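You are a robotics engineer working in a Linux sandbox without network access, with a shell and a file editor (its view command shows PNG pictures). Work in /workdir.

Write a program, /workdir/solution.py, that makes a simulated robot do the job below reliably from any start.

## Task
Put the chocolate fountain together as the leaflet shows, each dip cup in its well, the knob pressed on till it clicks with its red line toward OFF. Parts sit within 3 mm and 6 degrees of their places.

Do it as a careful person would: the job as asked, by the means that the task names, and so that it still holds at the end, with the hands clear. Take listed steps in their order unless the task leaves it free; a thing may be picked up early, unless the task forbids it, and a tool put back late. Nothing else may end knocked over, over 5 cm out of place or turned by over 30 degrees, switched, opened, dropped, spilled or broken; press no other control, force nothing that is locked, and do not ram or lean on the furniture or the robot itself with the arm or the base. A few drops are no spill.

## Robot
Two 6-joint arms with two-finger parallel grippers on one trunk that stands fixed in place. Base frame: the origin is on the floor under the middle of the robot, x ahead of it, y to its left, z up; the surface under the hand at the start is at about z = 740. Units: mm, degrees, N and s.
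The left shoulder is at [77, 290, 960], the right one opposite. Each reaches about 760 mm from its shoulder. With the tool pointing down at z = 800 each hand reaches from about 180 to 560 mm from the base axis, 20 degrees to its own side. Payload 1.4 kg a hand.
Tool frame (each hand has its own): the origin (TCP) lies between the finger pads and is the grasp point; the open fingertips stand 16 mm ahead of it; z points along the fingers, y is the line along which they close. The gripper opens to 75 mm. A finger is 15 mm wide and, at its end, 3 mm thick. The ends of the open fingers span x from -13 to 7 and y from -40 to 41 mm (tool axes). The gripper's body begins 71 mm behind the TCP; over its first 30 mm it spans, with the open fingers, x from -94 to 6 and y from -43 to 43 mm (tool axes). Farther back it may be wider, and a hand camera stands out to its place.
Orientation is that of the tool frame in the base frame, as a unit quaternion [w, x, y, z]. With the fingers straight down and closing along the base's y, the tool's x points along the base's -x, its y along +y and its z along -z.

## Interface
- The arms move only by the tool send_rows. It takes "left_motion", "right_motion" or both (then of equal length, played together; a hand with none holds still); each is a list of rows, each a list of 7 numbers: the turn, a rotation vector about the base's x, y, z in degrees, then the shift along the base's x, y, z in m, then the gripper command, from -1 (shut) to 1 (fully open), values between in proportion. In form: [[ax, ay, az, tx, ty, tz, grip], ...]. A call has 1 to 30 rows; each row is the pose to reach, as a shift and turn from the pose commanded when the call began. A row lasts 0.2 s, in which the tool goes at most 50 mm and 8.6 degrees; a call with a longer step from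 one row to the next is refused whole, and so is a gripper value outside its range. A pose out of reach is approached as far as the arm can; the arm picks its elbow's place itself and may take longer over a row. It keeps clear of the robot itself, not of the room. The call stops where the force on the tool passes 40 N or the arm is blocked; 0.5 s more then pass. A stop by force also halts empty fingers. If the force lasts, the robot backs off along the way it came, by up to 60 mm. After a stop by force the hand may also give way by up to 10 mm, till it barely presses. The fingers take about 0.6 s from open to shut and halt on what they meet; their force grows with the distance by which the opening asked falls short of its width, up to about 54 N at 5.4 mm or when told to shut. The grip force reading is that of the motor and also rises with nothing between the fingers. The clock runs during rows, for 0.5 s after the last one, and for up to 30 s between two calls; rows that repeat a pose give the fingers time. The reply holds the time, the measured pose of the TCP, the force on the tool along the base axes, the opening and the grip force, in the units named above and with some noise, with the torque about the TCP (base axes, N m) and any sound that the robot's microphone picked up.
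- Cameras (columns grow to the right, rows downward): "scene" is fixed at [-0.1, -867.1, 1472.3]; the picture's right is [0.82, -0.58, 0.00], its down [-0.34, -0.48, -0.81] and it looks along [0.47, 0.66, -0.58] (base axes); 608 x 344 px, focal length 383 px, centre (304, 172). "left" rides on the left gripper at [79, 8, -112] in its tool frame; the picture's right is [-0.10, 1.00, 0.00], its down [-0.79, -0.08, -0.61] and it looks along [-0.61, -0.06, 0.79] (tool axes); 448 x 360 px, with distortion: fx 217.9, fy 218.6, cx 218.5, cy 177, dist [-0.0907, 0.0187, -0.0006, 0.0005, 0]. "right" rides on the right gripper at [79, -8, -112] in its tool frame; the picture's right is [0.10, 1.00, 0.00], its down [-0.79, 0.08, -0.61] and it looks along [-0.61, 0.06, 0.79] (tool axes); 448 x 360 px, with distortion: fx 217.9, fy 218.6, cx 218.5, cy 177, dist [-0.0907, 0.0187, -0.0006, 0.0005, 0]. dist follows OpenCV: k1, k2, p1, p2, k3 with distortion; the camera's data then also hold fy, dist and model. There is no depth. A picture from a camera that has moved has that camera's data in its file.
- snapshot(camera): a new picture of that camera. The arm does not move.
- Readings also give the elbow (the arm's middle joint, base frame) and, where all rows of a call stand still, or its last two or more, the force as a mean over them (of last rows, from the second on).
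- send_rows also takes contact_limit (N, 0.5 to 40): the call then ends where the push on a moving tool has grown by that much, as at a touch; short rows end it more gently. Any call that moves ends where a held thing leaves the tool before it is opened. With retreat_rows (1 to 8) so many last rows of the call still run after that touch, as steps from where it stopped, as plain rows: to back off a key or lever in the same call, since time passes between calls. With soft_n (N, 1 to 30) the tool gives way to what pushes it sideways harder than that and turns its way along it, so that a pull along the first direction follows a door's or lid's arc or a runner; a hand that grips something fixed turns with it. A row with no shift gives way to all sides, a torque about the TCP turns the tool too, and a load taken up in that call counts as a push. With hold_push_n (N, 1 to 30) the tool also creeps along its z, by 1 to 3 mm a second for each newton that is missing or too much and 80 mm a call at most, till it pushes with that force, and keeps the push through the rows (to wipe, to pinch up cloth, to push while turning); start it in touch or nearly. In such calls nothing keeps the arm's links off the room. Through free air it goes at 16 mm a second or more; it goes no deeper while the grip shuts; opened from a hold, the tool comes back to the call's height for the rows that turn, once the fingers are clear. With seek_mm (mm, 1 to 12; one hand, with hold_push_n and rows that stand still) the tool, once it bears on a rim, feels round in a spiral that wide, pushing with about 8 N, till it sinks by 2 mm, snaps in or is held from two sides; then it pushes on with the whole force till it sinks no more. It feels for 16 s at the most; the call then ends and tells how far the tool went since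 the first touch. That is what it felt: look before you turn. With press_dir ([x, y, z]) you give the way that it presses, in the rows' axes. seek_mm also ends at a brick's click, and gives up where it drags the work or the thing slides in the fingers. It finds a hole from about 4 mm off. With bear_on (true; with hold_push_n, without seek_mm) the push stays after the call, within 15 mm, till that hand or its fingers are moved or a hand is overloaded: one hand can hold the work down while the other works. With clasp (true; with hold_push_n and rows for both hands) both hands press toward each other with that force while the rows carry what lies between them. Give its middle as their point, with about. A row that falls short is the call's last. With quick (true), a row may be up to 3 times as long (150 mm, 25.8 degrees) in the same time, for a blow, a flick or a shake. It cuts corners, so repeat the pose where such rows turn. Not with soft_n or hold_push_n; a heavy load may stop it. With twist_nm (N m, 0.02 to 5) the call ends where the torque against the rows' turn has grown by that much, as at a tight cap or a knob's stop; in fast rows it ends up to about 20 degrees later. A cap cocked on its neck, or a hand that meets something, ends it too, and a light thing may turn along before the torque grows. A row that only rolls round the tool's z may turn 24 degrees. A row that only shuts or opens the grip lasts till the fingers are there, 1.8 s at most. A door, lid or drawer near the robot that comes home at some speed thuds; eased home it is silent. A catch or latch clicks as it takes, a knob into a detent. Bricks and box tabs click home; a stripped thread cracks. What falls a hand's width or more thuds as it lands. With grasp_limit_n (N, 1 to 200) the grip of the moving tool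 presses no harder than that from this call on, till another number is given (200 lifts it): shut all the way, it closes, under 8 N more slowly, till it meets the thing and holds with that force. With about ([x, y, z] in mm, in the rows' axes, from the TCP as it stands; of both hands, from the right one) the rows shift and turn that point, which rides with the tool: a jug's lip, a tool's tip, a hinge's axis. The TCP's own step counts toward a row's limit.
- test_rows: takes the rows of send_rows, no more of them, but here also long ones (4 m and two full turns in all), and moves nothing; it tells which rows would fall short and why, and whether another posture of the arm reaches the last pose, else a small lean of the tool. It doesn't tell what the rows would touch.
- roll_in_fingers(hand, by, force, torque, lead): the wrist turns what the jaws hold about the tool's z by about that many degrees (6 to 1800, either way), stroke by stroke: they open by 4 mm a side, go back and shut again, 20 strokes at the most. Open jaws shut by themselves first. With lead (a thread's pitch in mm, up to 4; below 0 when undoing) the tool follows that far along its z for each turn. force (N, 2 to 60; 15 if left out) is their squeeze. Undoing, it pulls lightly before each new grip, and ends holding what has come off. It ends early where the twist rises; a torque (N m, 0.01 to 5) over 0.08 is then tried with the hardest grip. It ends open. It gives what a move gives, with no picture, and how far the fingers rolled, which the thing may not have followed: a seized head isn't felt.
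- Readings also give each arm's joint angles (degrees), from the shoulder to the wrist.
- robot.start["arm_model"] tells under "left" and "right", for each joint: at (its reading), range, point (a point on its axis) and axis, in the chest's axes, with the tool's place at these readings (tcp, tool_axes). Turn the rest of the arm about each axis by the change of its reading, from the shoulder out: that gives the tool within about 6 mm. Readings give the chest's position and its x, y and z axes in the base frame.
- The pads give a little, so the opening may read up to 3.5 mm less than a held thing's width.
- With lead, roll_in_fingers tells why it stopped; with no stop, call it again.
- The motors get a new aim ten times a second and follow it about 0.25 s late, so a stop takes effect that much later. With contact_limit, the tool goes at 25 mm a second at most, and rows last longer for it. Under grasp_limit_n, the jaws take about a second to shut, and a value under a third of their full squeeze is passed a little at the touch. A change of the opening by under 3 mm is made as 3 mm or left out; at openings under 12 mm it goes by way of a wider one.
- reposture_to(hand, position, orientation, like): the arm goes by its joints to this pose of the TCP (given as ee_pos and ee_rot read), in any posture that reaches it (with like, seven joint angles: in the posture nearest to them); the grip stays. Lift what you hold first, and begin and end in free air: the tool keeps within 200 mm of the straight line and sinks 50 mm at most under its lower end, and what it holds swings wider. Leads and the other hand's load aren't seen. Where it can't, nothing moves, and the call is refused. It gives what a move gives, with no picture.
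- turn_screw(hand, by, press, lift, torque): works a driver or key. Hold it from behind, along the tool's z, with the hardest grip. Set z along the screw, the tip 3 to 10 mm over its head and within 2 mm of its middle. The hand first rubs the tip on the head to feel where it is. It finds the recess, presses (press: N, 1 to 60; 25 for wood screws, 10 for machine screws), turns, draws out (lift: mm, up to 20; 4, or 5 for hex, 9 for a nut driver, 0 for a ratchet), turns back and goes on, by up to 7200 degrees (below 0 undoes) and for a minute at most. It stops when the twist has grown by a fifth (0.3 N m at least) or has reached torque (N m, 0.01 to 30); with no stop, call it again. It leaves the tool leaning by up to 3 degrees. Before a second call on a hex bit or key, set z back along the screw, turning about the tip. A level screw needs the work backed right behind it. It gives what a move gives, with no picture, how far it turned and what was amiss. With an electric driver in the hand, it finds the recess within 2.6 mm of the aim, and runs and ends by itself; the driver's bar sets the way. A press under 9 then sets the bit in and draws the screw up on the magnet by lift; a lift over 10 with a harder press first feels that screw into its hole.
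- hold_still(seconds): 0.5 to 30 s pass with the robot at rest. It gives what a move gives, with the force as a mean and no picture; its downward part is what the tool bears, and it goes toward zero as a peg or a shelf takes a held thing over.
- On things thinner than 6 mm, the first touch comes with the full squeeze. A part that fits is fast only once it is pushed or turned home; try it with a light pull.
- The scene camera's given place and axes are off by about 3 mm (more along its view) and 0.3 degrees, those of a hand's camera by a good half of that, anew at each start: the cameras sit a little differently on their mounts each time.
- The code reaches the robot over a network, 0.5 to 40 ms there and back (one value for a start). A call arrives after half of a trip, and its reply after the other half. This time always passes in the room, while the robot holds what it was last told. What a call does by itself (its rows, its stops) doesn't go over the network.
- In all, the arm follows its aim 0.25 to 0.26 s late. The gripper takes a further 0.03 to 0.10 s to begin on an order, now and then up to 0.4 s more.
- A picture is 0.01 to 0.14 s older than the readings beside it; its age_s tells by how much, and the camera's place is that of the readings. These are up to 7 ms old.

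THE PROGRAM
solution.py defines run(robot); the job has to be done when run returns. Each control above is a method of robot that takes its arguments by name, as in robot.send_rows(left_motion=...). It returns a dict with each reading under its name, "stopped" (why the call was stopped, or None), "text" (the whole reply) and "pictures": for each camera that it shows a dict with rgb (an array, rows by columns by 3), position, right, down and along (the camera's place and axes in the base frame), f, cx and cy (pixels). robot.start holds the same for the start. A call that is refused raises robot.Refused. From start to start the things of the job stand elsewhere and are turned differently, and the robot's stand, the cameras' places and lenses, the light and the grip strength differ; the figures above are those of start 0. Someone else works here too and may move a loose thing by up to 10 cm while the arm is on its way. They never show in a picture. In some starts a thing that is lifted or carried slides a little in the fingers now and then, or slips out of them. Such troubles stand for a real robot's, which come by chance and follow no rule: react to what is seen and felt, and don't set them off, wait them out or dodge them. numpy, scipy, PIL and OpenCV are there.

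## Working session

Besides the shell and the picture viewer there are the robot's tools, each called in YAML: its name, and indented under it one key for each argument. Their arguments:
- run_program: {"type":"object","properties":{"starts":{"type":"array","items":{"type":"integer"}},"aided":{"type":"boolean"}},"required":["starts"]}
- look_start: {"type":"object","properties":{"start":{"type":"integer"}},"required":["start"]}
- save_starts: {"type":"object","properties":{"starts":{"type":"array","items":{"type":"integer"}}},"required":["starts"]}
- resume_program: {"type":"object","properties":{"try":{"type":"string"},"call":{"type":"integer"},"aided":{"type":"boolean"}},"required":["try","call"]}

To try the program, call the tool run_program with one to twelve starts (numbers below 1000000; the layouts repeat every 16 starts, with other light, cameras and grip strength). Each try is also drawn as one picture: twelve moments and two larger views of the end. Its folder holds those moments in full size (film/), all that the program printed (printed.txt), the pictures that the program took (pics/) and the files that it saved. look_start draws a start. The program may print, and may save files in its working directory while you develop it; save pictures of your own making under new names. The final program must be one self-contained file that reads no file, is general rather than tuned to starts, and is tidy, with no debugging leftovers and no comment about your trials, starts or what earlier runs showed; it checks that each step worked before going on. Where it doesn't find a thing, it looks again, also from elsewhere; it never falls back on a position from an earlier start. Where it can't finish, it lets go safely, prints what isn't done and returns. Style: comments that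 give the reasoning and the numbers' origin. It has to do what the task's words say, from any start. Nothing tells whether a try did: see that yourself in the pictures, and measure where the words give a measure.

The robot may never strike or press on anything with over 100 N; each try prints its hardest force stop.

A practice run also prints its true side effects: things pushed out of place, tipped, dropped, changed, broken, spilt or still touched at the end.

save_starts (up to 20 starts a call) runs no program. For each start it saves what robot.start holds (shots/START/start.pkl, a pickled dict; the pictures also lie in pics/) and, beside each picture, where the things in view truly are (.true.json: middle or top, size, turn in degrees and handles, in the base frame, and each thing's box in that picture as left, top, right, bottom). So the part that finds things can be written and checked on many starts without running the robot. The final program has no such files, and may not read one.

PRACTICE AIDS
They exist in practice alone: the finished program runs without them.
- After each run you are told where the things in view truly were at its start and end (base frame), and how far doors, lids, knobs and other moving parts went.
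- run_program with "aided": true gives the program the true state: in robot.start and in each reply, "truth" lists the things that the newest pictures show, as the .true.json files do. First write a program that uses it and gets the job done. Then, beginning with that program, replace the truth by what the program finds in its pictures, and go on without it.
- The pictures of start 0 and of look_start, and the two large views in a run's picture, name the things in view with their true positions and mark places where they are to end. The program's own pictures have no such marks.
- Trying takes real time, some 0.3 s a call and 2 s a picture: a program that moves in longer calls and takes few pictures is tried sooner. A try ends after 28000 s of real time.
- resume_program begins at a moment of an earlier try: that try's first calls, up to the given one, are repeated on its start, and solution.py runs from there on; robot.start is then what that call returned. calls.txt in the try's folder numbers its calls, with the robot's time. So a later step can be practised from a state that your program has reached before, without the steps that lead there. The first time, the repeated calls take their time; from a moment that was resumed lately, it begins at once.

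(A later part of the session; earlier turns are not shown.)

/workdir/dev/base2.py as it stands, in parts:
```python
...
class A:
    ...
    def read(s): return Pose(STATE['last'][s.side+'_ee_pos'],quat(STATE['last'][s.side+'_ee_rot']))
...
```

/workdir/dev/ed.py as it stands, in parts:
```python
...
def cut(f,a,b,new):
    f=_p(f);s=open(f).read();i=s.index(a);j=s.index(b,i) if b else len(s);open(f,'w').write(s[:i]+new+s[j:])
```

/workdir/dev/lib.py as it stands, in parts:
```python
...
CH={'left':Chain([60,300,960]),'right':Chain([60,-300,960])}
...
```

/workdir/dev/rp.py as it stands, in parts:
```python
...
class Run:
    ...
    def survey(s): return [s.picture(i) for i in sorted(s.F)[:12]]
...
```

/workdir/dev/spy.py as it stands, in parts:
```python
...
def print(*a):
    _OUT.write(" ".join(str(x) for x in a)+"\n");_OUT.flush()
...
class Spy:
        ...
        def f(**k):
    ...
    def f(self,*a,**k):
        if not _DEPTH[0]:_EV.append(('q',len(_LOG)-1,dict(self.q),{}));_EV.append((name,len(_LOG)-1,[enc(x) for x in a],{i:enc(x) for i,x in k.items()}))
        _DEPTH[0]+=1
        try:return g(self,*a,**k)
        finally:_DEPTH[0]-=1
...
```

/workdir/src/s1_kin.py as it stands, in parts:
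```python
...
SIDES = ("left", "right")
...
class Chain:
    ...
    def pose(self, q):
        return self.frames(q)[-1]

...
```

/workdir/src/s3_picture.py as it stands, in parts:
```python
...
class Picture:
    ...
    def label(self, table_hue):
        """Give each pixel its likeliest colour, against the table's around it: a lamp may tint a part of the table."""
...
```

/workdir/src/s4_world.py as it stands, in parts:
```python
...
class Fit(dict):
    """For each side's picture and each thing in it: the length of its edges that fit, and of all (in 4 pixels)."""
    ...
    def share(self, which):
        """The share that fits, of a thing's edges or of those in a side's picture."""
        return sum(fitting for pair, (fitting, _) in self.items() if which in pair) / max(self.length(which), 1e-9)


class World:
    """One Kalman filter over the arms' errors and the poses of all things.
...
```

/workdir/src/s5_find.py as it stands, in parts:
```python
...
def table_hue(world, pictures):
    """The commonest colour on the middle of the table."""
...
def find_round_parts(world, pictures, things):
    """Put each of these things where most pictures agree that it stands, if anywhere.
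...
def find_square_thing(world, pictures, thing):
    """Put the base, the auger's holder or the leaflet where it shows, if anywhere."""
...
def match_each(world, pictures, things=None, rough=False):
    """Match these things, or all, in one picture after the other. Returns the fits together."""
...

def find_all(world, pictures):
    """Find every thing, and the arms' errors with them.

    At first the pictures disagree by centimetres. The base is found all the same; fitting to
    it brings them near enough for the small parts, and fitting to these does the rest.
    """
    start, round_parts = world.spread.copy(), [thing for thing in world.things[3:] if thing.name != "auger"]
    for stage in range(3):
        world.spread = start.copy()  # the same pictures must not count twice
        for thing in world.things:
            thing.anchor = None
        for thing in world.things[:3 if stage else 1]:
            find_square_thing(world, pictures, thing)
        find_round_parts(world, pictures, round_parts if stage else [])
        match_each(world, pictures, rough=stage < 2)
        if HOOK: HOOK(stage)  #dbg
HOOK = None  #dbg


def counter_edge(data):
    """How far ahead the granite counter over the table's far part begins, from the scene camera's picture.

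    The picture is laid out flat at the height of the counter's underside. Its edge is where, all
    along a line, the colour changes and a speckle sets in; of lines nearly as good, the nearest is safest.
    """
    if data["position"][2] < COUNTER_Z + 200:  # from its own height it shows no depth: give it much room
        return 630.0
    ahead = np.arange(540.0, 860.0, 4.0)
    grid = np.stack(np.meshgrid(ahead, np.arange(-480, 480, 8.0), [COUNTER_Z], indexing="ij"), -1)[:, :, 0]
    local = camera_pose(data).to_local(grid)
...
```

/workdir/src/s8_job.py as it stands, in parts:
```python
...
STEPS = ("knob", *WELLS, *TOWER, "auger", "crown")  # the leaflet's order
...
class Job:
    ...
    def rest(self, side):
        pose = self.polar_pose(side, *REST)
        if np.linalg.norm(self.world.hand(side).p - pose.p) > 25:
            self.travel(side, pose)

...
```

View /tmp/a.png

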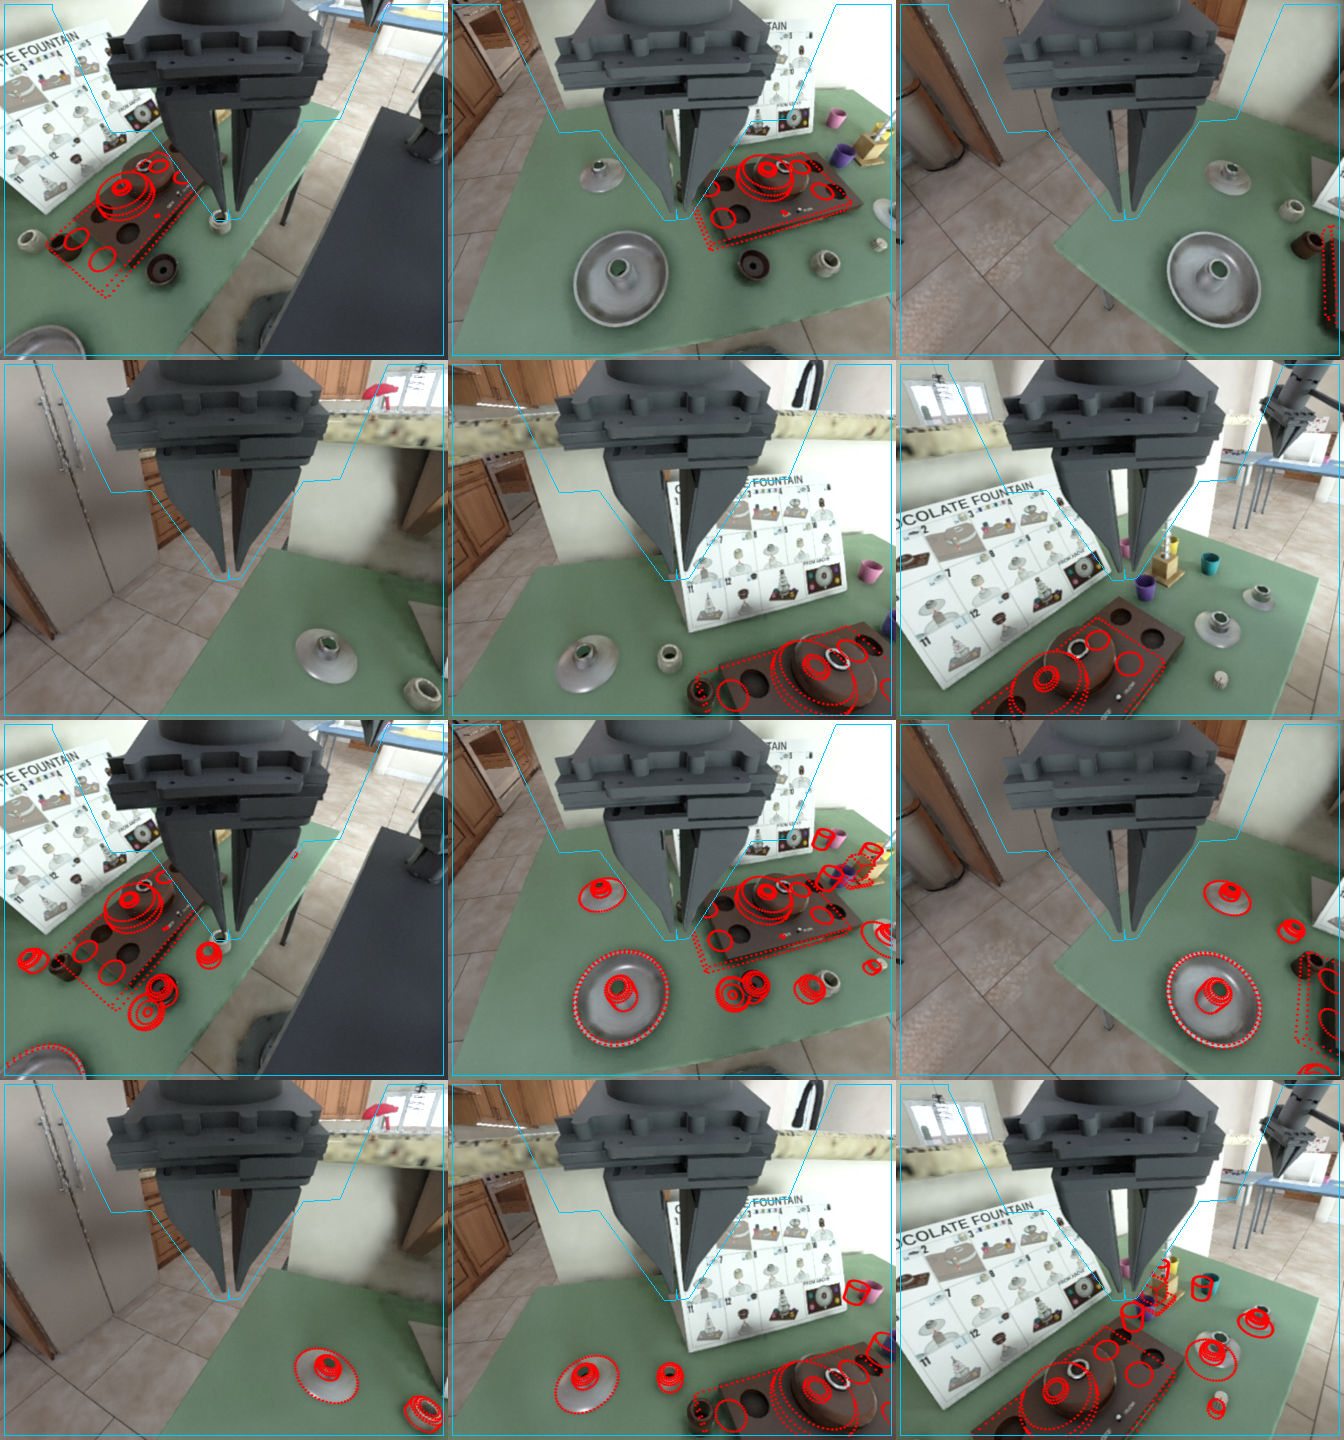

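```bash
cd /workdir/dev && export OMP_NUM_THREADS=1 OPENBLAS_NUM_THREADS=1 && sed -n 280,296p ../src/s4_world.py; cat > y2.py <<'EOF'
from rp import *
import os
def surveys():
    seen={}
    for d in sorted(glob.glob('/workdir/runs/0[2-9]*')):
        if os.path.exists(d+'/calls.pkl') and os.path.exists(d+'/out.txt') and open(d+'/out.txt').read(4)=='base':seen[int(d.split('start')[1])]=os.path.basename(d)
    return seen
def prep(name):
    R=Run(name);w=World(CH,R.mounts,("base","holder","leaflet")+STEPS);P=R.survey()
    for sd in SIDES:
        own=[p for p in P if p.side==sd];h=table_hue(w,own)
        for p in own:p.label(h)
    return R,w,P
def quality(w,P):
    return [float(match_each(w,[p for p in P if p.side==sd]).share(w['base'])) for sd in SIDES],[float(sum(a for a,b in f.values())/sum(b for a,b in f.values())) for f in [match_each(w,[p for p in P if p.side==sd]) for sd in SIDES]]
if __name__=='__main__':
    S=surveys();print(len(S))
    for k,name in list(S.items())[int(sys.argv[1])::2]:
        try:R,w,P=prep(name)
        except Exception as e:print(name,e);continue
        t=time.time()
        with contextlib.redirect_stdout(io.StringIO()):find_all(w,P)
        t=time.time()-t
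        print(name,'%.0fs'%t,np.array(quality(w,P)).ravel(),[t.name for t in w.things if t.anchor is None and t.name!='auger'],flush=True)
EOF
(timeout 560 python3 y2.py 0 > /tmp/q0.txt & timeout 560 python3 y2.py 1 > /tmp/q1.txt; wait); cat /tmp/q0.txt /tmp/q1.txt | awk '{gsub(/[\[\]]/," ");print}' | sort -k3,3n | head -12; cat /tmp/q0.txt /tmp/q1.txt | awk '{gsub(/[\[\]]/," ");print}' | sort -k4,4n | head -8; cat /tmp/q0.txt /tmp/q1.txt | awk '{gsub(/[\[\]]/," ");print}' | sort -k5,5n | head -8;  wc -l /tmp/q?.txt
```

```text
            self.loosen(slot, ways)
            loosened = self.state.copy(), self.spread.copy()
            other = self.match(pictures, self.known(), start=start)
            print("  jump?", getattr(suspect, "name", suspect), "%.2f -> %.2f of %.0f" % (fit.share(suspect), other.share(suspect), fit.length(suspect)), (self.state - kept[0])[slot])  #dbg
            if other.share(suspect) > max(0.5, fit.share(suspect) + (-0.02 if stretched else 0.08 + 5 / fit.length(suspect))):
                print("  JUMP")  #dbg
                fit, prior = other, loosened
            else:
                self.state, self.spread = kept
        return fit

    def refit(self, pictures, thing, anchors, doubt):
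        """Start a thing afresh from each anchor and keep the best fit. Returns the share of edges that fit."""
        before, fits = (self.state, self.spread), []
        for anchor in anchors:
            self.state, self.spread = (array.copy() for array in before)
            self.put(thing, anchor, doubt, thing.carrier)
79
79
053_start202 10s  0.27 0.93 0.47 0.79    
037_start80 10s  0.78 0.89 0.8  0.89    
037_start78 10s  0.79 0.84 0.79 0.81    
023_start6 10s  0.8  0.89 0.77 0.87    
036_start69 10s  0.8  0.9  0.8  0.87    
033_start42 9s  0.81 0.87 0.83 0.85    
035_start46 11s  0.81 0.83 0.82 0.84    
035_start47 10s  0.81 0.83 0.82 0.8     
036_start76 11s  0.81 0.91 0.81 0.88    
053_start205 10s  0.81 0.75 0.82 0.76    
79
79
029_start39 10s  0.9  0.68 0.89 0.7     
022_start7 10s  0.82 0.75 0.83 0.74    
035_start71 10s  0.88 0.75 0.88 0.73    
036_start72 10s  0.88 0.75 0.86 0.76    
053_start205 10s  0.81 0.75 0.82 0.76    
044_start97 10s  0.85 0.76 0.84 0.78    
79
79
053_start202 10s  0.27 0.93 0.47 0.79    
023_start6 10s  0.8  0.89 0.77 0.87    
033_start34 11s  0.85 0.91 0.79 0.88    
037_start78 10s  0.79 0.84 0.79 0.81    
044_start106 10s  0.84 0.81 0.79 0.75    
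036_start69 10s  0.8  0.9  0.8  0.87    
  39 /tmp/q0.txt
  39 /tmp/q1.txt
  78 total
```

```bash
cd /workdir/dev && export OMP_NUM_THREADS=1 OPENBLAS_NUM_THREADS=1 && cat > y3.py <<'EOF'
from y2 import *
R,w,P=prep('053_start202');S0=w.spread.copy();rng=np.random.default_rng(int(sys.argv[1]))
for k in range(12):
    w.spread=S0.copy();w.state=np.sqrt(S0.diagonal())*rng.normal(size=len(S0))*float(sys.argv[2])
    Q=[P[i] for i in rng.permutation(len(P))]
    with contextlib.redirect_stdout(io.StringIO()):find_all(w,Q)
    print(sys.argv[2],np.array(quality(w,P)).ravel(),[t.name for t in w.things if t.anchor is None and t.name!='auger'],w.pose(w['long sleeve']).p if w['long sleeve'].anchor else '',flush=True)
EOF
(python3 y3.py 0 0 > /tmp/q0.txt & python3 y3.py 1 0.4 > /tmp/q1.txt; wait); cat /tmp/q0.txt /tmp/q1.txt
```

```text
0 [0.88 0.93 0.86 0.89] [] [521.96 233.11 740.  ]
0 [0.88 0.93 0.86 0.88] [] [521.87 232.62 740.  ]
0 [0.88 0.93 0.86 0.89] [] [517.52 235.63 740.  ]
0 [0.88 0.93 0.86 0.89] [] [521.83 233.   740.  ]
0 [0.68 0.67 0.67 0.74] [] [355.29 135.01 740.  ]
0 [0.88 0.93 0.86 0.88] [] [521.78 232.19 740.  ]
0 [0.88 0.93 0.86 0.89] [] [521.75 233.09 740.  ]
0 [0.88 0.93 0.86 0.88] [] [521.69 233.16 740.  ]
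0 [0.88 0.93 0.86 0.88] [] [521.53 232.49 740.  ]
0 [0.88 0.93 0.86 0.88] [] [521.93 232.31 740.  ]
0 [0.31 0.93 0.37 0.84] [] [359.07 100.7  740.  ]
0 [0.88 0.93 0.86 0.87] [] [522.  232.2 740. ]
0.4 [0.88 0.93 0.86 0.89] [] [524.94 210.98 740.  ]
0.4 [0.88 0.93 0.87 0.89] [] [531.97 228.5  740.  ]
0.4 [0.88 0.93 0.86 0.87] [] [498.43 232.63 740.  ]
0.4 [0.88 0.93 0.87 0.88] [] [527.78 243.48 740.  ]
0.4 [0.88 0.93 0.87 0.88] [] [522.63 238.1  740.  ]
0.4 [0.88 0.93 0.86 0.88] [] [516.34 234.95 740.  ]
0.4 [0.88 0.93 0.86 0.88] [] [508.73 232.51 740.  ]
0.4 [0.88 0.93 0.86 0.88] [] [531.89 206.76 740.  ]
0.4 [0.35 0.91 0.44 0.81] ['crown'] [355.04 162.07 740.  ]
0.4 [0.88 0.93 0.86 0.88] [] [531.29 231.24 740.  ]
0.4 [0.88 0.93 0.86 0.88] [] [520.47 232.42 740.  ]
0.4 [0.88 0.93 0.86 0.88] [] [522.73 230.09 740.  ]
```

```bash
cd /workdir/dev && cat > /tmp/p.py <<'EOF'
from ed import *
cut('s5','def find_all(world, pictures):','HOOK = None  #dbg','''def find_all(world, pictures):
    """Find every thing, and the arms' errors with them. Returns how well the base fits the worse hand's pictures.

    At first the pictures disagree by centimetres. The base is found all the same; fitting to
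    it brings them near enough for the small parts, and fitting to these does the rest. The first
    pictures can lead that astray, as by a dark part next to the base, so several orders are tried.
    """
    state, spread = world.state, world.spread
    round_parts = [thing for thing in world.things[3:] if thing.name != "auger"]

    def attempt(order):
        world.state = state.copy()
        for stage in range(3):
            world.spread = spread.copy()  # the same pictures must not count twice
            for thing in world.things:
                thing.anchor = None
            for thing in world.things[:3 if stage else 1]:
                find_square_thing(world, order, thing)
            find_round_parts(world, order, round_parts if stage else [])
            fit = match_each(world, order, rough=stage < 2)
        print("attempt", sum(fitting for fitting, _ in fit.values()))  #dbg
        return fit

    rng = np.random.default_rng(0)
    orders = [list(rng.permutation(pictures)) for _ in range(4)]
    order = max(orders, key=lambda order: sum(fitting for fitting, _ in attempt(order).values()))
    fit = attempt(order)
    return min(Fit({pair: fit[pair] for pair in fit if order[pair[0]].side == side}).share(world["base"]) for side in SIDES)
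''')
EOF
cat ed.py; PYTHONPATH=. python3 /tmp/p.py; grep -n "HOOK" ../src/*.py; grep -h -B3 -A1 "DROPPED" ../runs/0[2-9]*/out.txt | grep -c DROPPED; grep "DROPPED" ../runs/0[2-9]*/out.txt | cut -c1-170
```

```text
import glob
def _p(f): return glob.glob(f'/workdir/src/{f}*.py')[0] if len(f)==2 else f if f[0]=='/' else '/workdir/'+f
def sub(f,a,b,n=1):
    f=_p(f);s=open(f).read();assert a in s,(f,a);open(f,'w').write(s.replace(a,b) if n==0 else s.replace(a,b,n))
def cut(f,a,b,new):
    f=_p(f);s=open(f).read();i=s.index(a);j=s.index(b,i) if b else len(s);open(f,'w').write(s[:i]+new+s[j:])
../src/s5_find.py:195:HOOK = None  #dbg
13
../runs/020_start3/out.txt:  DROPPED from [476.5 233.3 825.9] [([452.0, 325.0, 769.0], 0)]
../runs/029_start38/out.txt:  DROPPED from [621.9   9.8 777. ] [([617.0, 0.0, 787.0], 90)]
../runs/029_start40/out.txt:  DROPPED from [401.2 405.3 814.2] [([396.0, 399.0, 769.0], 0)]
../runs/029_start40/out.txt:  DROPPED from [ 520.3 -232.7  811.6] [([515.0, -238.0, 864.0], 1)]
../runs/033_start37/out.txt:  DROPPED from [430.6 262.9 873.1] [([181.0, 237.0, 24.0], 20)]
../runs/035_start65/out.txt:  DROPPED from [634.2 402.6 829.8] [([685.0, 408.0, 756.0], 0)]
../runs/035_start65/out.txt:  DROPPED from [ 347.  -357.9  909. ] [([358.0, -357.0, 756.0], 0)]
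../runs/036_start66/out.txt:  DROPPED from [429.8 367.5 817.4] [([421.0, 383.0, 769.0], 0)]
../runs/037_start77/out.txt:  DROPPED from [ 408.5 -335.7  971. ] [([391.0, -343.0, 756.0], 0)]
../runs/037_start77/out.txt:  DROPPED from [ 396.3 -332.4  765. ] [([388.0, -346.0, 756.0], 0)]
../runs/037_start77/out.txt:  DROPPED from [ 388.3 -336.6  901.7] [([393.0, -401.0, 756.0], 0)]
../runs/041_start88/out.txt:  DROPPED from [404.1 406.1 764.5] [([396.0, 395.0, 769.0], 0)]
../runs/053_start211/out.txt:  DROPPED from [526.5 284.7 794.2] []
```

```bash
cd /workdir && sed -i '/^HOOK = None  #dbg$/d' src/s5_find.py && grep -n -B14 -A22 "DROPPED" runs/053_start211/out.txt | cut -c1-200; grep -n -B8 -A3 DROPPED runs/029_start38/out.txt runs/033_start37/out.txt | cut -c1-220
```

```text
336-@ 10 call 291
337-short sleeve 492.3
338-  direct 31.1 take [     22.7 1000000. ] leave [10.3 11.6]
339-  plan 31.1 left [ 53.9 325.4 333.5] None
340-  sightings []
341-  #293 l0.79 base 0.91 rest [0.3 0.1 0.1] | short  0.84/91 nudge [-0.4 -2.8  0.   0.   0. ] seat [ 175.2  213.5 -222. ] lean 0.0 
342-  settle 2 [ 1.2 -0.5  2.4] [ 0.1  0.3 -0. ]
343-  #296 l0.85 base 0.00 rest [-0.1  0.1  0.1] | short  0.85/73 nudge [-0.6 -2.7  0.   0.   0. ] seat [ 175.   213.6 -222. ] lean 0.0 
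344-  settle 1 [-0.6 -0.7 -0.8] [ 0.1 -0.  -0.1]
345-  gap 39.7 54.0
346-  local [-0.3  1.1 -0.3] [-0.8 -0.  -0.6]
347-  #300 l0.88 base 0.00 rest [-0.1  0.1  0.1] | short  0.97/50 nudge [-0.5  0.4  0.9  0.3  0.5] seat [ 170.6  213.1 -202.3] lean 1.6 
348-STOP stopped in row 10 (left hand): the held thing left the tool; the commanded pose is now the measured one []
349-  UNABLE the arm was stopped on its way
350:  DROPPED from [526.5 284.7 794.2] []
351-short sleeve 510.9
352-  MISSING ['short sleeve']
353-short  0.57
354-  direct 31.7 take [     22.5 1000000. ] leave [10.6 11.4]
355-  plan 31.7 left [ 37.2 277.4 333.7] None
356-  sightings [(array([-4.8, -9. ,  0. ]), np.float64(0.7))]
357-  jump? left 0.72 -> 0.72 of 468 [-0.7 -1.1 -0.9 -0.1 -0.3 -0. ]
358-  #324 l0.72 base 0.81 rest [-0.1 -0.2 -0.5] | short  0.36/93 nudge [ 0.3 -3.1  0.   0.   0. ] seat [   3.6  172.7 -222. ] lean 0.0 
359-  UNABLE it is not where it was seen
360-short sleeve 546.3
361-  direct 133.5 take [     34.5 1000000. ] leave [10.5 11.4]
362-  plan 88.2 left [  0.   87.8 371.1] [470. 330. 740.]
363-  sightings [(array([-1.8, 13.6,  0. ]), np.float64(0.69))]
364-  jump? left 0.53 -> 0.63 of 215 [ 0.2  0.1  2.3 -0.8 -1.5 -0.5]
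365-  JUMP
366-  #327 l0.63 base 0.76 rest [0.1 0.1 2.4] | short  0.45/98 nudge [-0.6  1.   0.   0.   0. ] seat [   0.4  187.3 -222. ] lean 0.0 
367-  UNABLE it is not where it was seen
368-short sleeve 574.4
369-  MISSING []
370-  direct 29.8 take [   17.9 14932.9] leave [10.6 11.6]
371-  plan 29.8 left [ 37.3 277.7 333.5] None
372-  sightings [(array([  3.1, -18. ,   0. ]), np.float64(0.66))]
runs/029_start38/out.txt-1017-  dip [-4.2  0.7] [-4.1  0.9 12.8] [-2.2  1.6 10.8] [1.8, 2.1, 3.5]
runs/029_start38/out.txt-1018-  [674] {'stops so far': 3}
runs/029_start38/out.txt-1019-  [675] {'stops so far': 3}
runs/029_start38/out.txt-1020-  dip [ 1.5 -1.9] [ 0.6 -0.7 15.2] [ 3.9  0.3 10.2] [1.0, 1.4, 2.3]
runs/029_start38/out.txt-1021-  [676] {'stops so far': 3}
runs/029_start38/out.txt-1022-  [677] {'stops so far': 3}
runs/029_start38/out.txt-1023-  dip [2.  2.2] [ 1.9  1.9 14.8] [ 5.7  2.  10.5] [13.2, 9.0, -0.1]
runs/029_start38/out.txt-1024-  UNABLE it would not go into its seat
runs/029_start38/out.txt:1025:  DROPPED from [621.9   9.8 777. ] [([617.0, 0.0, 787.0], 90)]
runs/029_start38/out.txt-1026-knob 928.7
runs/029_start38/out.txt-1027-  MISSING ['knob']
runs/029_start38/out.txt-1028-  [679] {'stops so far': 3}
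--
runs/033_start37/out.txt-417-  #382 l0.86 base 0.00 rest [ 0.3 -0.1  0.2] | short  0.86/81 nudge [-0.8 -3.   0.   0.   0. ] seat [-134.7  430.6 -222. ] lean 0.0 | err [-2.1 -1.4  0. ] tilt 0 
runs/033_start37/out.txt-418-  settle 1 [-0.3 -0.7  1. ] [-0.1  0.   0.2]
runs/033_start37/out.txt-419-  gap 38.0 52.8
runs/033_start37/out.txt-420-  local [0.  0.6 1.3] [-0.8 -0.  -0.6]
runs/033_start37/out.txt-421-  #386 l0.91 base 0.00 rest [ 0.1 -0.1  0.1] | short  0.91/53 nudge [ 1.2  1.5 -0.6 -0.2  1. ] seat [-134.5  431.6 -196.2] lean 1.1 | err [-2.6 -2.4 -0.2] tilt 1 
runs/033_start37/out.txt-422-  [387] {'heard': 'thud'}
runs/033_start37/out.txt-423-STOP stopped in row 10 (left hand): the held thing left the tool; the commanded pose is now the measured one []
runs/033_start37/out.txt-424-  UNABLE the arm was stopped on its way
runs/033_start37/out.txt:425:  DROPPED from [430.6 262.9 873.1] [([181.0, 237.0, 24.0], 20)]
runs/033_start37/out.txt-426-short sleeve 536.2
runs/033_start37/out.txt-427-  MISSING ['short sleeve']
runs/033_start37/out.txt-428-  [389] {'heard': 'thud, thud'}
```

```bash
cd /workdir && cat src/s2_shapes.py | sed -n 1,193p
```

```text
# ------------------------------------------------------------------ shapes

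class Lathe:
    """A solid of revolution about z.

    Its section is a run of (radius, height, shows) corners that goes up the
    inside and down the outside; a corner that shows is seen as a ring.
    """

    def __init__(self, corners, place=(0, 0, 0)):
        corners = np.array(corners, float)
        self.pose = Pose(place)
        self.corners, self.rings = corners[:, :2], corners[corners[:, 2] > 0, :2]
        self.start, self.end = self.corners[:-1], self.corners[1:].copy()
        self.end[self.end[:, 1] == self.start[:, 1], 1] -= 0.01  # a flat face is a very flat cone
        self.slope = (self.end[:, 0] - self.start[:, 0]) / (self.end[:, 1] - self.start[:, 1])
        self.low = np.minimum(self.start[:, 1], self.end[:, 1])
        self.high = np.maximum(self.start[:, 1], self.end[:, 1])
        self.bound = np.hypot(*self.corners.T).max()

    def edges(self, eye):
        """Points on the rings and on the outline seen from eye, and the step from each to the next."""
        lines = []
        for radius, height in self.rings:
            angles = np.linspace(0, 2 * np.pi, int(np.clip(1.6 * radius, 16, 56)), endpoint=False)
            out = np.c_[np.cos(angles), np.sin(angles), 0 * angles] * radius
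            lines.append((out + height * UP, np.cross(UP, out) * angles[1]))
        for start, end, slope in zip(self.start, self.end, self.slope):
            grazing = (start[0] + slope * (eye[2] - start[1])) / np.hypot(*eye[:2])
            if start[1] - end[1] > 4 and abs(grazing) < 0.95:
                for angle in np.arctan2(eye[1], eye[0]) + np.arccos(grazing) * np.array([1, -1]):
                    axes = np.array([[np.cos(angle), np.sin(angle), 0], UP])
                    lines.append(line_points(start @ axes, end @ axes, 3.0))
        return lines

    def hides(self, points, rays):
        """Whether the ray from each point meets the solid (a quadratic for each cone)."""
        radius = self.start[:, 0] + self.slope * (points[:, 2:] - self.start[:, 1])
        growth = self.slope * rays[:, 2:]
        a = (rays[:, :2]**2).sum(1, keepdims=True) - growth**2 + 1e-12
        b = (points[:, :2] * rays[:, :2]).sum(1, keepdims=True) - radius * growth
        square = b**2 - a * ((points[:, :2]**2).sum(1, keepdims=True) - radius**2)
        way = (-b + np.sqrt(np.abs(square)) * np.array([1, -1])[:, None, None]) / a
        height = points[:, 2:] + way * rays[:, 2:]
        return ((square > 0) & (way > 2.0) & (height >= self.low) & (height <= self.high)).any((0, 2))

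    def distance(self, points):
        """Each point's distance from the surface; below 0 within its outside."""
        offsets = np.c_[np.hypot(points[:, 0], points[:, 1]), points[:, 2]][:, None] - self.start
        sides = self.end - self.start
        shares = (offsets[..., 0] * sides[:, 0] + offsets[..., 1] * sides[:, 1]) / (sides**2).sum(1)
        gaps = np.hypot(*(offsets - shares.clip(0, 1)[..., None] * sides).T).min(0, initial=np.inf)
        within = ((points[:, 2:] > self.low) & (points[:, 2:] < self.high)
                  & (offsets[..., 0] < self.slope * offsets[..., 1])).any(1)
        return np.where(within, -gaps, gaps)


class Block:
    """A box that stands on the origin of its frame."""

    def __init__(self, size, pose=None):
        self.size = np.array(size, float)
        self.pose = (pose or Pose([0, 0, 0])) @ Pose(UP * self.size / 2)
        self.bound = np.linalg.norm(self.size) / 2

    def edges(self, eye):
        corners = np.array(list(itertools.product((-0.5, 0.5), repeat=3))) * self.size
        return [line_points(a, b, 10.0) for a, b in itertools.combinations(corners, 2)
                if (a != b).sum() == 1 and np.linalg.norm(a - b) > 20]

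    def hides(self, points, rays):
        ways = (self.size / 2 * np.array([1, -1])[:, None, None] - points) / (rays + 1e-12)
        return ways.max(0).min(1) > np.maximum(ways.min(0).max(1), 0.0) + 1.0

    def distance(self, points):
        beyond = np.abs(points) - self.size / 2
        return np.linalg.norm(beyond.clip(0), axis=1) + beyond.max(1).clip(None, 0)


class Balls:
    """Balls (x, y, z and radius) that are only to be kept clear of."""

    def __init__(self, balls):
        self.pose = Pose(balls[:, :3].mean(0))
        self.centres, self.radii = balls[:, :3] - self.pose.p, balls[:, 3]
        self.bound = (np.linalg.norm(self.centres, axis=1) + self.radii).max()

    def edges(self, eye):
        return []

    def hides(self, points, rays):
        return np.zeros(len(points), bool)

    def distance(self, points):
        return (cdist(points, self.centres) - self.radii).min(1)


def line_points(start, end, spacing):
    count = max(2, int(np.linalg.norm(end - start) / spacing))
    step = (end - start) / count
    return start + (np.arange(count)[:, None] + 0.5) * step, np.tile(step, (count, 1))


class Kind:
    """What a thing looks like, and how it is held: by this width, at this height, with the hand so tilted.

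    Tilts are the least, the best and the most. At about 25 degrees the camera has its best
    view of a held part and its seat; at 10 a push goes straight through the soft wrist.
    """

    def __init__(self, colour, solids, width=None, grip_height=None, tilts=(0, 25, 65)):
        self.colour, self.solids = colour, solids
        self.width, self.grip_height, self.tilts = width, grip_height, tilts
        self.grip_point = np.array([3.0, 0.0, 10.0])  # its axis goes through here (tool frame), near the fingers' ends
        self.give = 5.5  # mm by which the jaws may read less than its width: the pads give by up to 3.5
        points = np.vstack([solid.pose.to_world(line[0]) for solid in solids
                            for line in solid.edges(np.array([1e4, 0, 0]))])
        self.radius, self.height = np.hypot(*points[:, :2].T).max(), points[:, 2].max()

    def nipped(self, share):
        """The same, held at its top by the fingers' very ends, this share of its width short of its axis.

        That reaches some 20 mm farther: the hand can lie flatter before its camera meets the table.
        """
        kind = Kind(self.colour, self.solids, self.width, self.height - 5 - share * self.width / 2, (0, 25, 70))
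        kind.grip_point, kind.give = np.array([2.0, 0.0, 16 + share * self.width]), 0.4 * self.width
        return kind


# The sizes (mm) were measured in close pictures from the hand cameras.
SPIGOT = 8.0                          # each part of the tower sinks this far over the one below
PLATE = (170.0, 320.0, 26.0)          # base frame of the fountain: x points away from the knob
HOUSING_X, HOUSING_TOP = 18.0, 74.0
SHAFT_X = -66.2
WELLS = {"teal cup": (40.0, 118.2), "pink cup": (-40.0, 118.2),    # the leaflet's FROM ABOVE
         "purple cup": (40.0, -118.2), "yellow cup": (-40.0, -118.2)}
IN_HOLDER = (0.0, 0.0, 8.0)           # where the auger's foot stands in its holder
LEAFLET_LEAN = 27.0
COUNTER_Z = 1088.0                    # the underside of the kitchen counter, which is 42 mm thick
RED_LINE_Z = 17.6                     # over the knob's foot


def tube(height, *below, radius=21.0):
    """The tower's tube, with its spigot on top and these corners under its shoulder."""
    shoulder = height - SPIGOT
    return Lathe([(12.2, 0, 0), (12.2, height, 1), (16.4, height - 0.2, 1), (16.4, shoulder, 1),
                  (radius, shoulder, 1), *below])


def tier(radius):
    return Kind("pale", [tube(32, (21, 10.7, 1), (radius, 1.6, 1), (radius, 0, 0))], 42, 21)


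def cup(colour):
    section = [(0, 3, 0), (19, 3, 0), (22.3, 46, 0), (23.2, 47, 1), (24.25, 46, 0), (20.8, 1.2, 1)]
    return Kind(colour, [Lathe(section)], 48, 36)


KINDS = {
    "base": Kind("dark", [
        Block(PLATE),
        Lathe([(12, 50, 0), (12, HOUSING_TOP, 1), (16.6, HOUSING_TOP, 1), (16.6, 66, 1), (49.6, 66, 1),
               (56.5, 53.5, 1), (56.5, 36.6, 1), (56.5, 26, 0)], (HOUSING_X, 0, 0)),
        Lathe([(0, 36, 0), (3, 36, 0), (3, 26, 0)], (SHAFT_X, 0, 0)),
        *[Lathe([(22.4, PLATE[2], 1)], (x, y, 0)) for x, y in WELLS.values()]]),
    "leaflet": Kind("pale", [Block((1, 420, 297), Pose([0, 0, 0], turn([0, LEAFLET_LEAN, 0])))]),
    "holder": Kind("wood", [Block((80, 80, 8)), Block((44, 44, 52), Pose([0, 0, 8]))]),
    "knob": Kind("pale", [Lathe([(0, 17.4, 0), (9.6, 17.4, 1), (10.9, 15.2, 1), (11.4, 0, 1)])], 22, 13, (0, 10, 65)),
    "basin": Kind("pale", [tube(58, (21, 2.6, 1)),
                           Lathe([(21, 2, 0), (54, 2, 0), (71.1, 33, 1), (75.5, 33, 1), (56, 0, 0)])],
                  42, 44),
    "long sleeve": Kind("dark", [tube(44, (20.7, 0, 1), radius=20.7)], 42, 24),
    "short sleeve": Kind("pale", [tube(30, (21, 0, 1))], 42, 16),
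    "large tier": tier(56), "medium tier": tier(46), "small tier": tier(36),
    "crown": Kind("dark", [Lathe([(6.5, 13, 0), (6.5, 16, 1), (18, 16, 1), (25, 26, 1), (27, 26, 1),
                                  (26.5, 15, 1), (21, 15, 0), (21, 0, 1)])], 54, 21),
    "auger": Kind("pale", [Lathe([(0, 233, 0), (6, 233, 1), (6, 5, 0), (10.4, 5, 1), (10.4, 0, 0)]),
                           Balls(np.array([(0, 0, z, 12) for z in range(15, 195, 10)]))],  # its thin flights
                  12, 224, (60, 70, 90)),
    **{name: cup(name.split()[0]) for name in WELLS},
}


def finger_points(gap, side):
    """Points on one finger, a wedge, in the tool frame; its outline is from the other hand's camera."""
    points = []
    for z in (16, 8, 0, -10, -20, -30, -40, -51, -62):
        back, thickness = (np.interp(-z, (-16, 0, 40, 62), values) for values in ((-3, -13, -55, -94), (3, 6, 19, 27)))
        points += [(x, side * (gap / 2 + y), z) for x in np.linspace(7, back, int((39 - back) / 16))
                   for y in (0, thickness)]
    return np.array(points)
```

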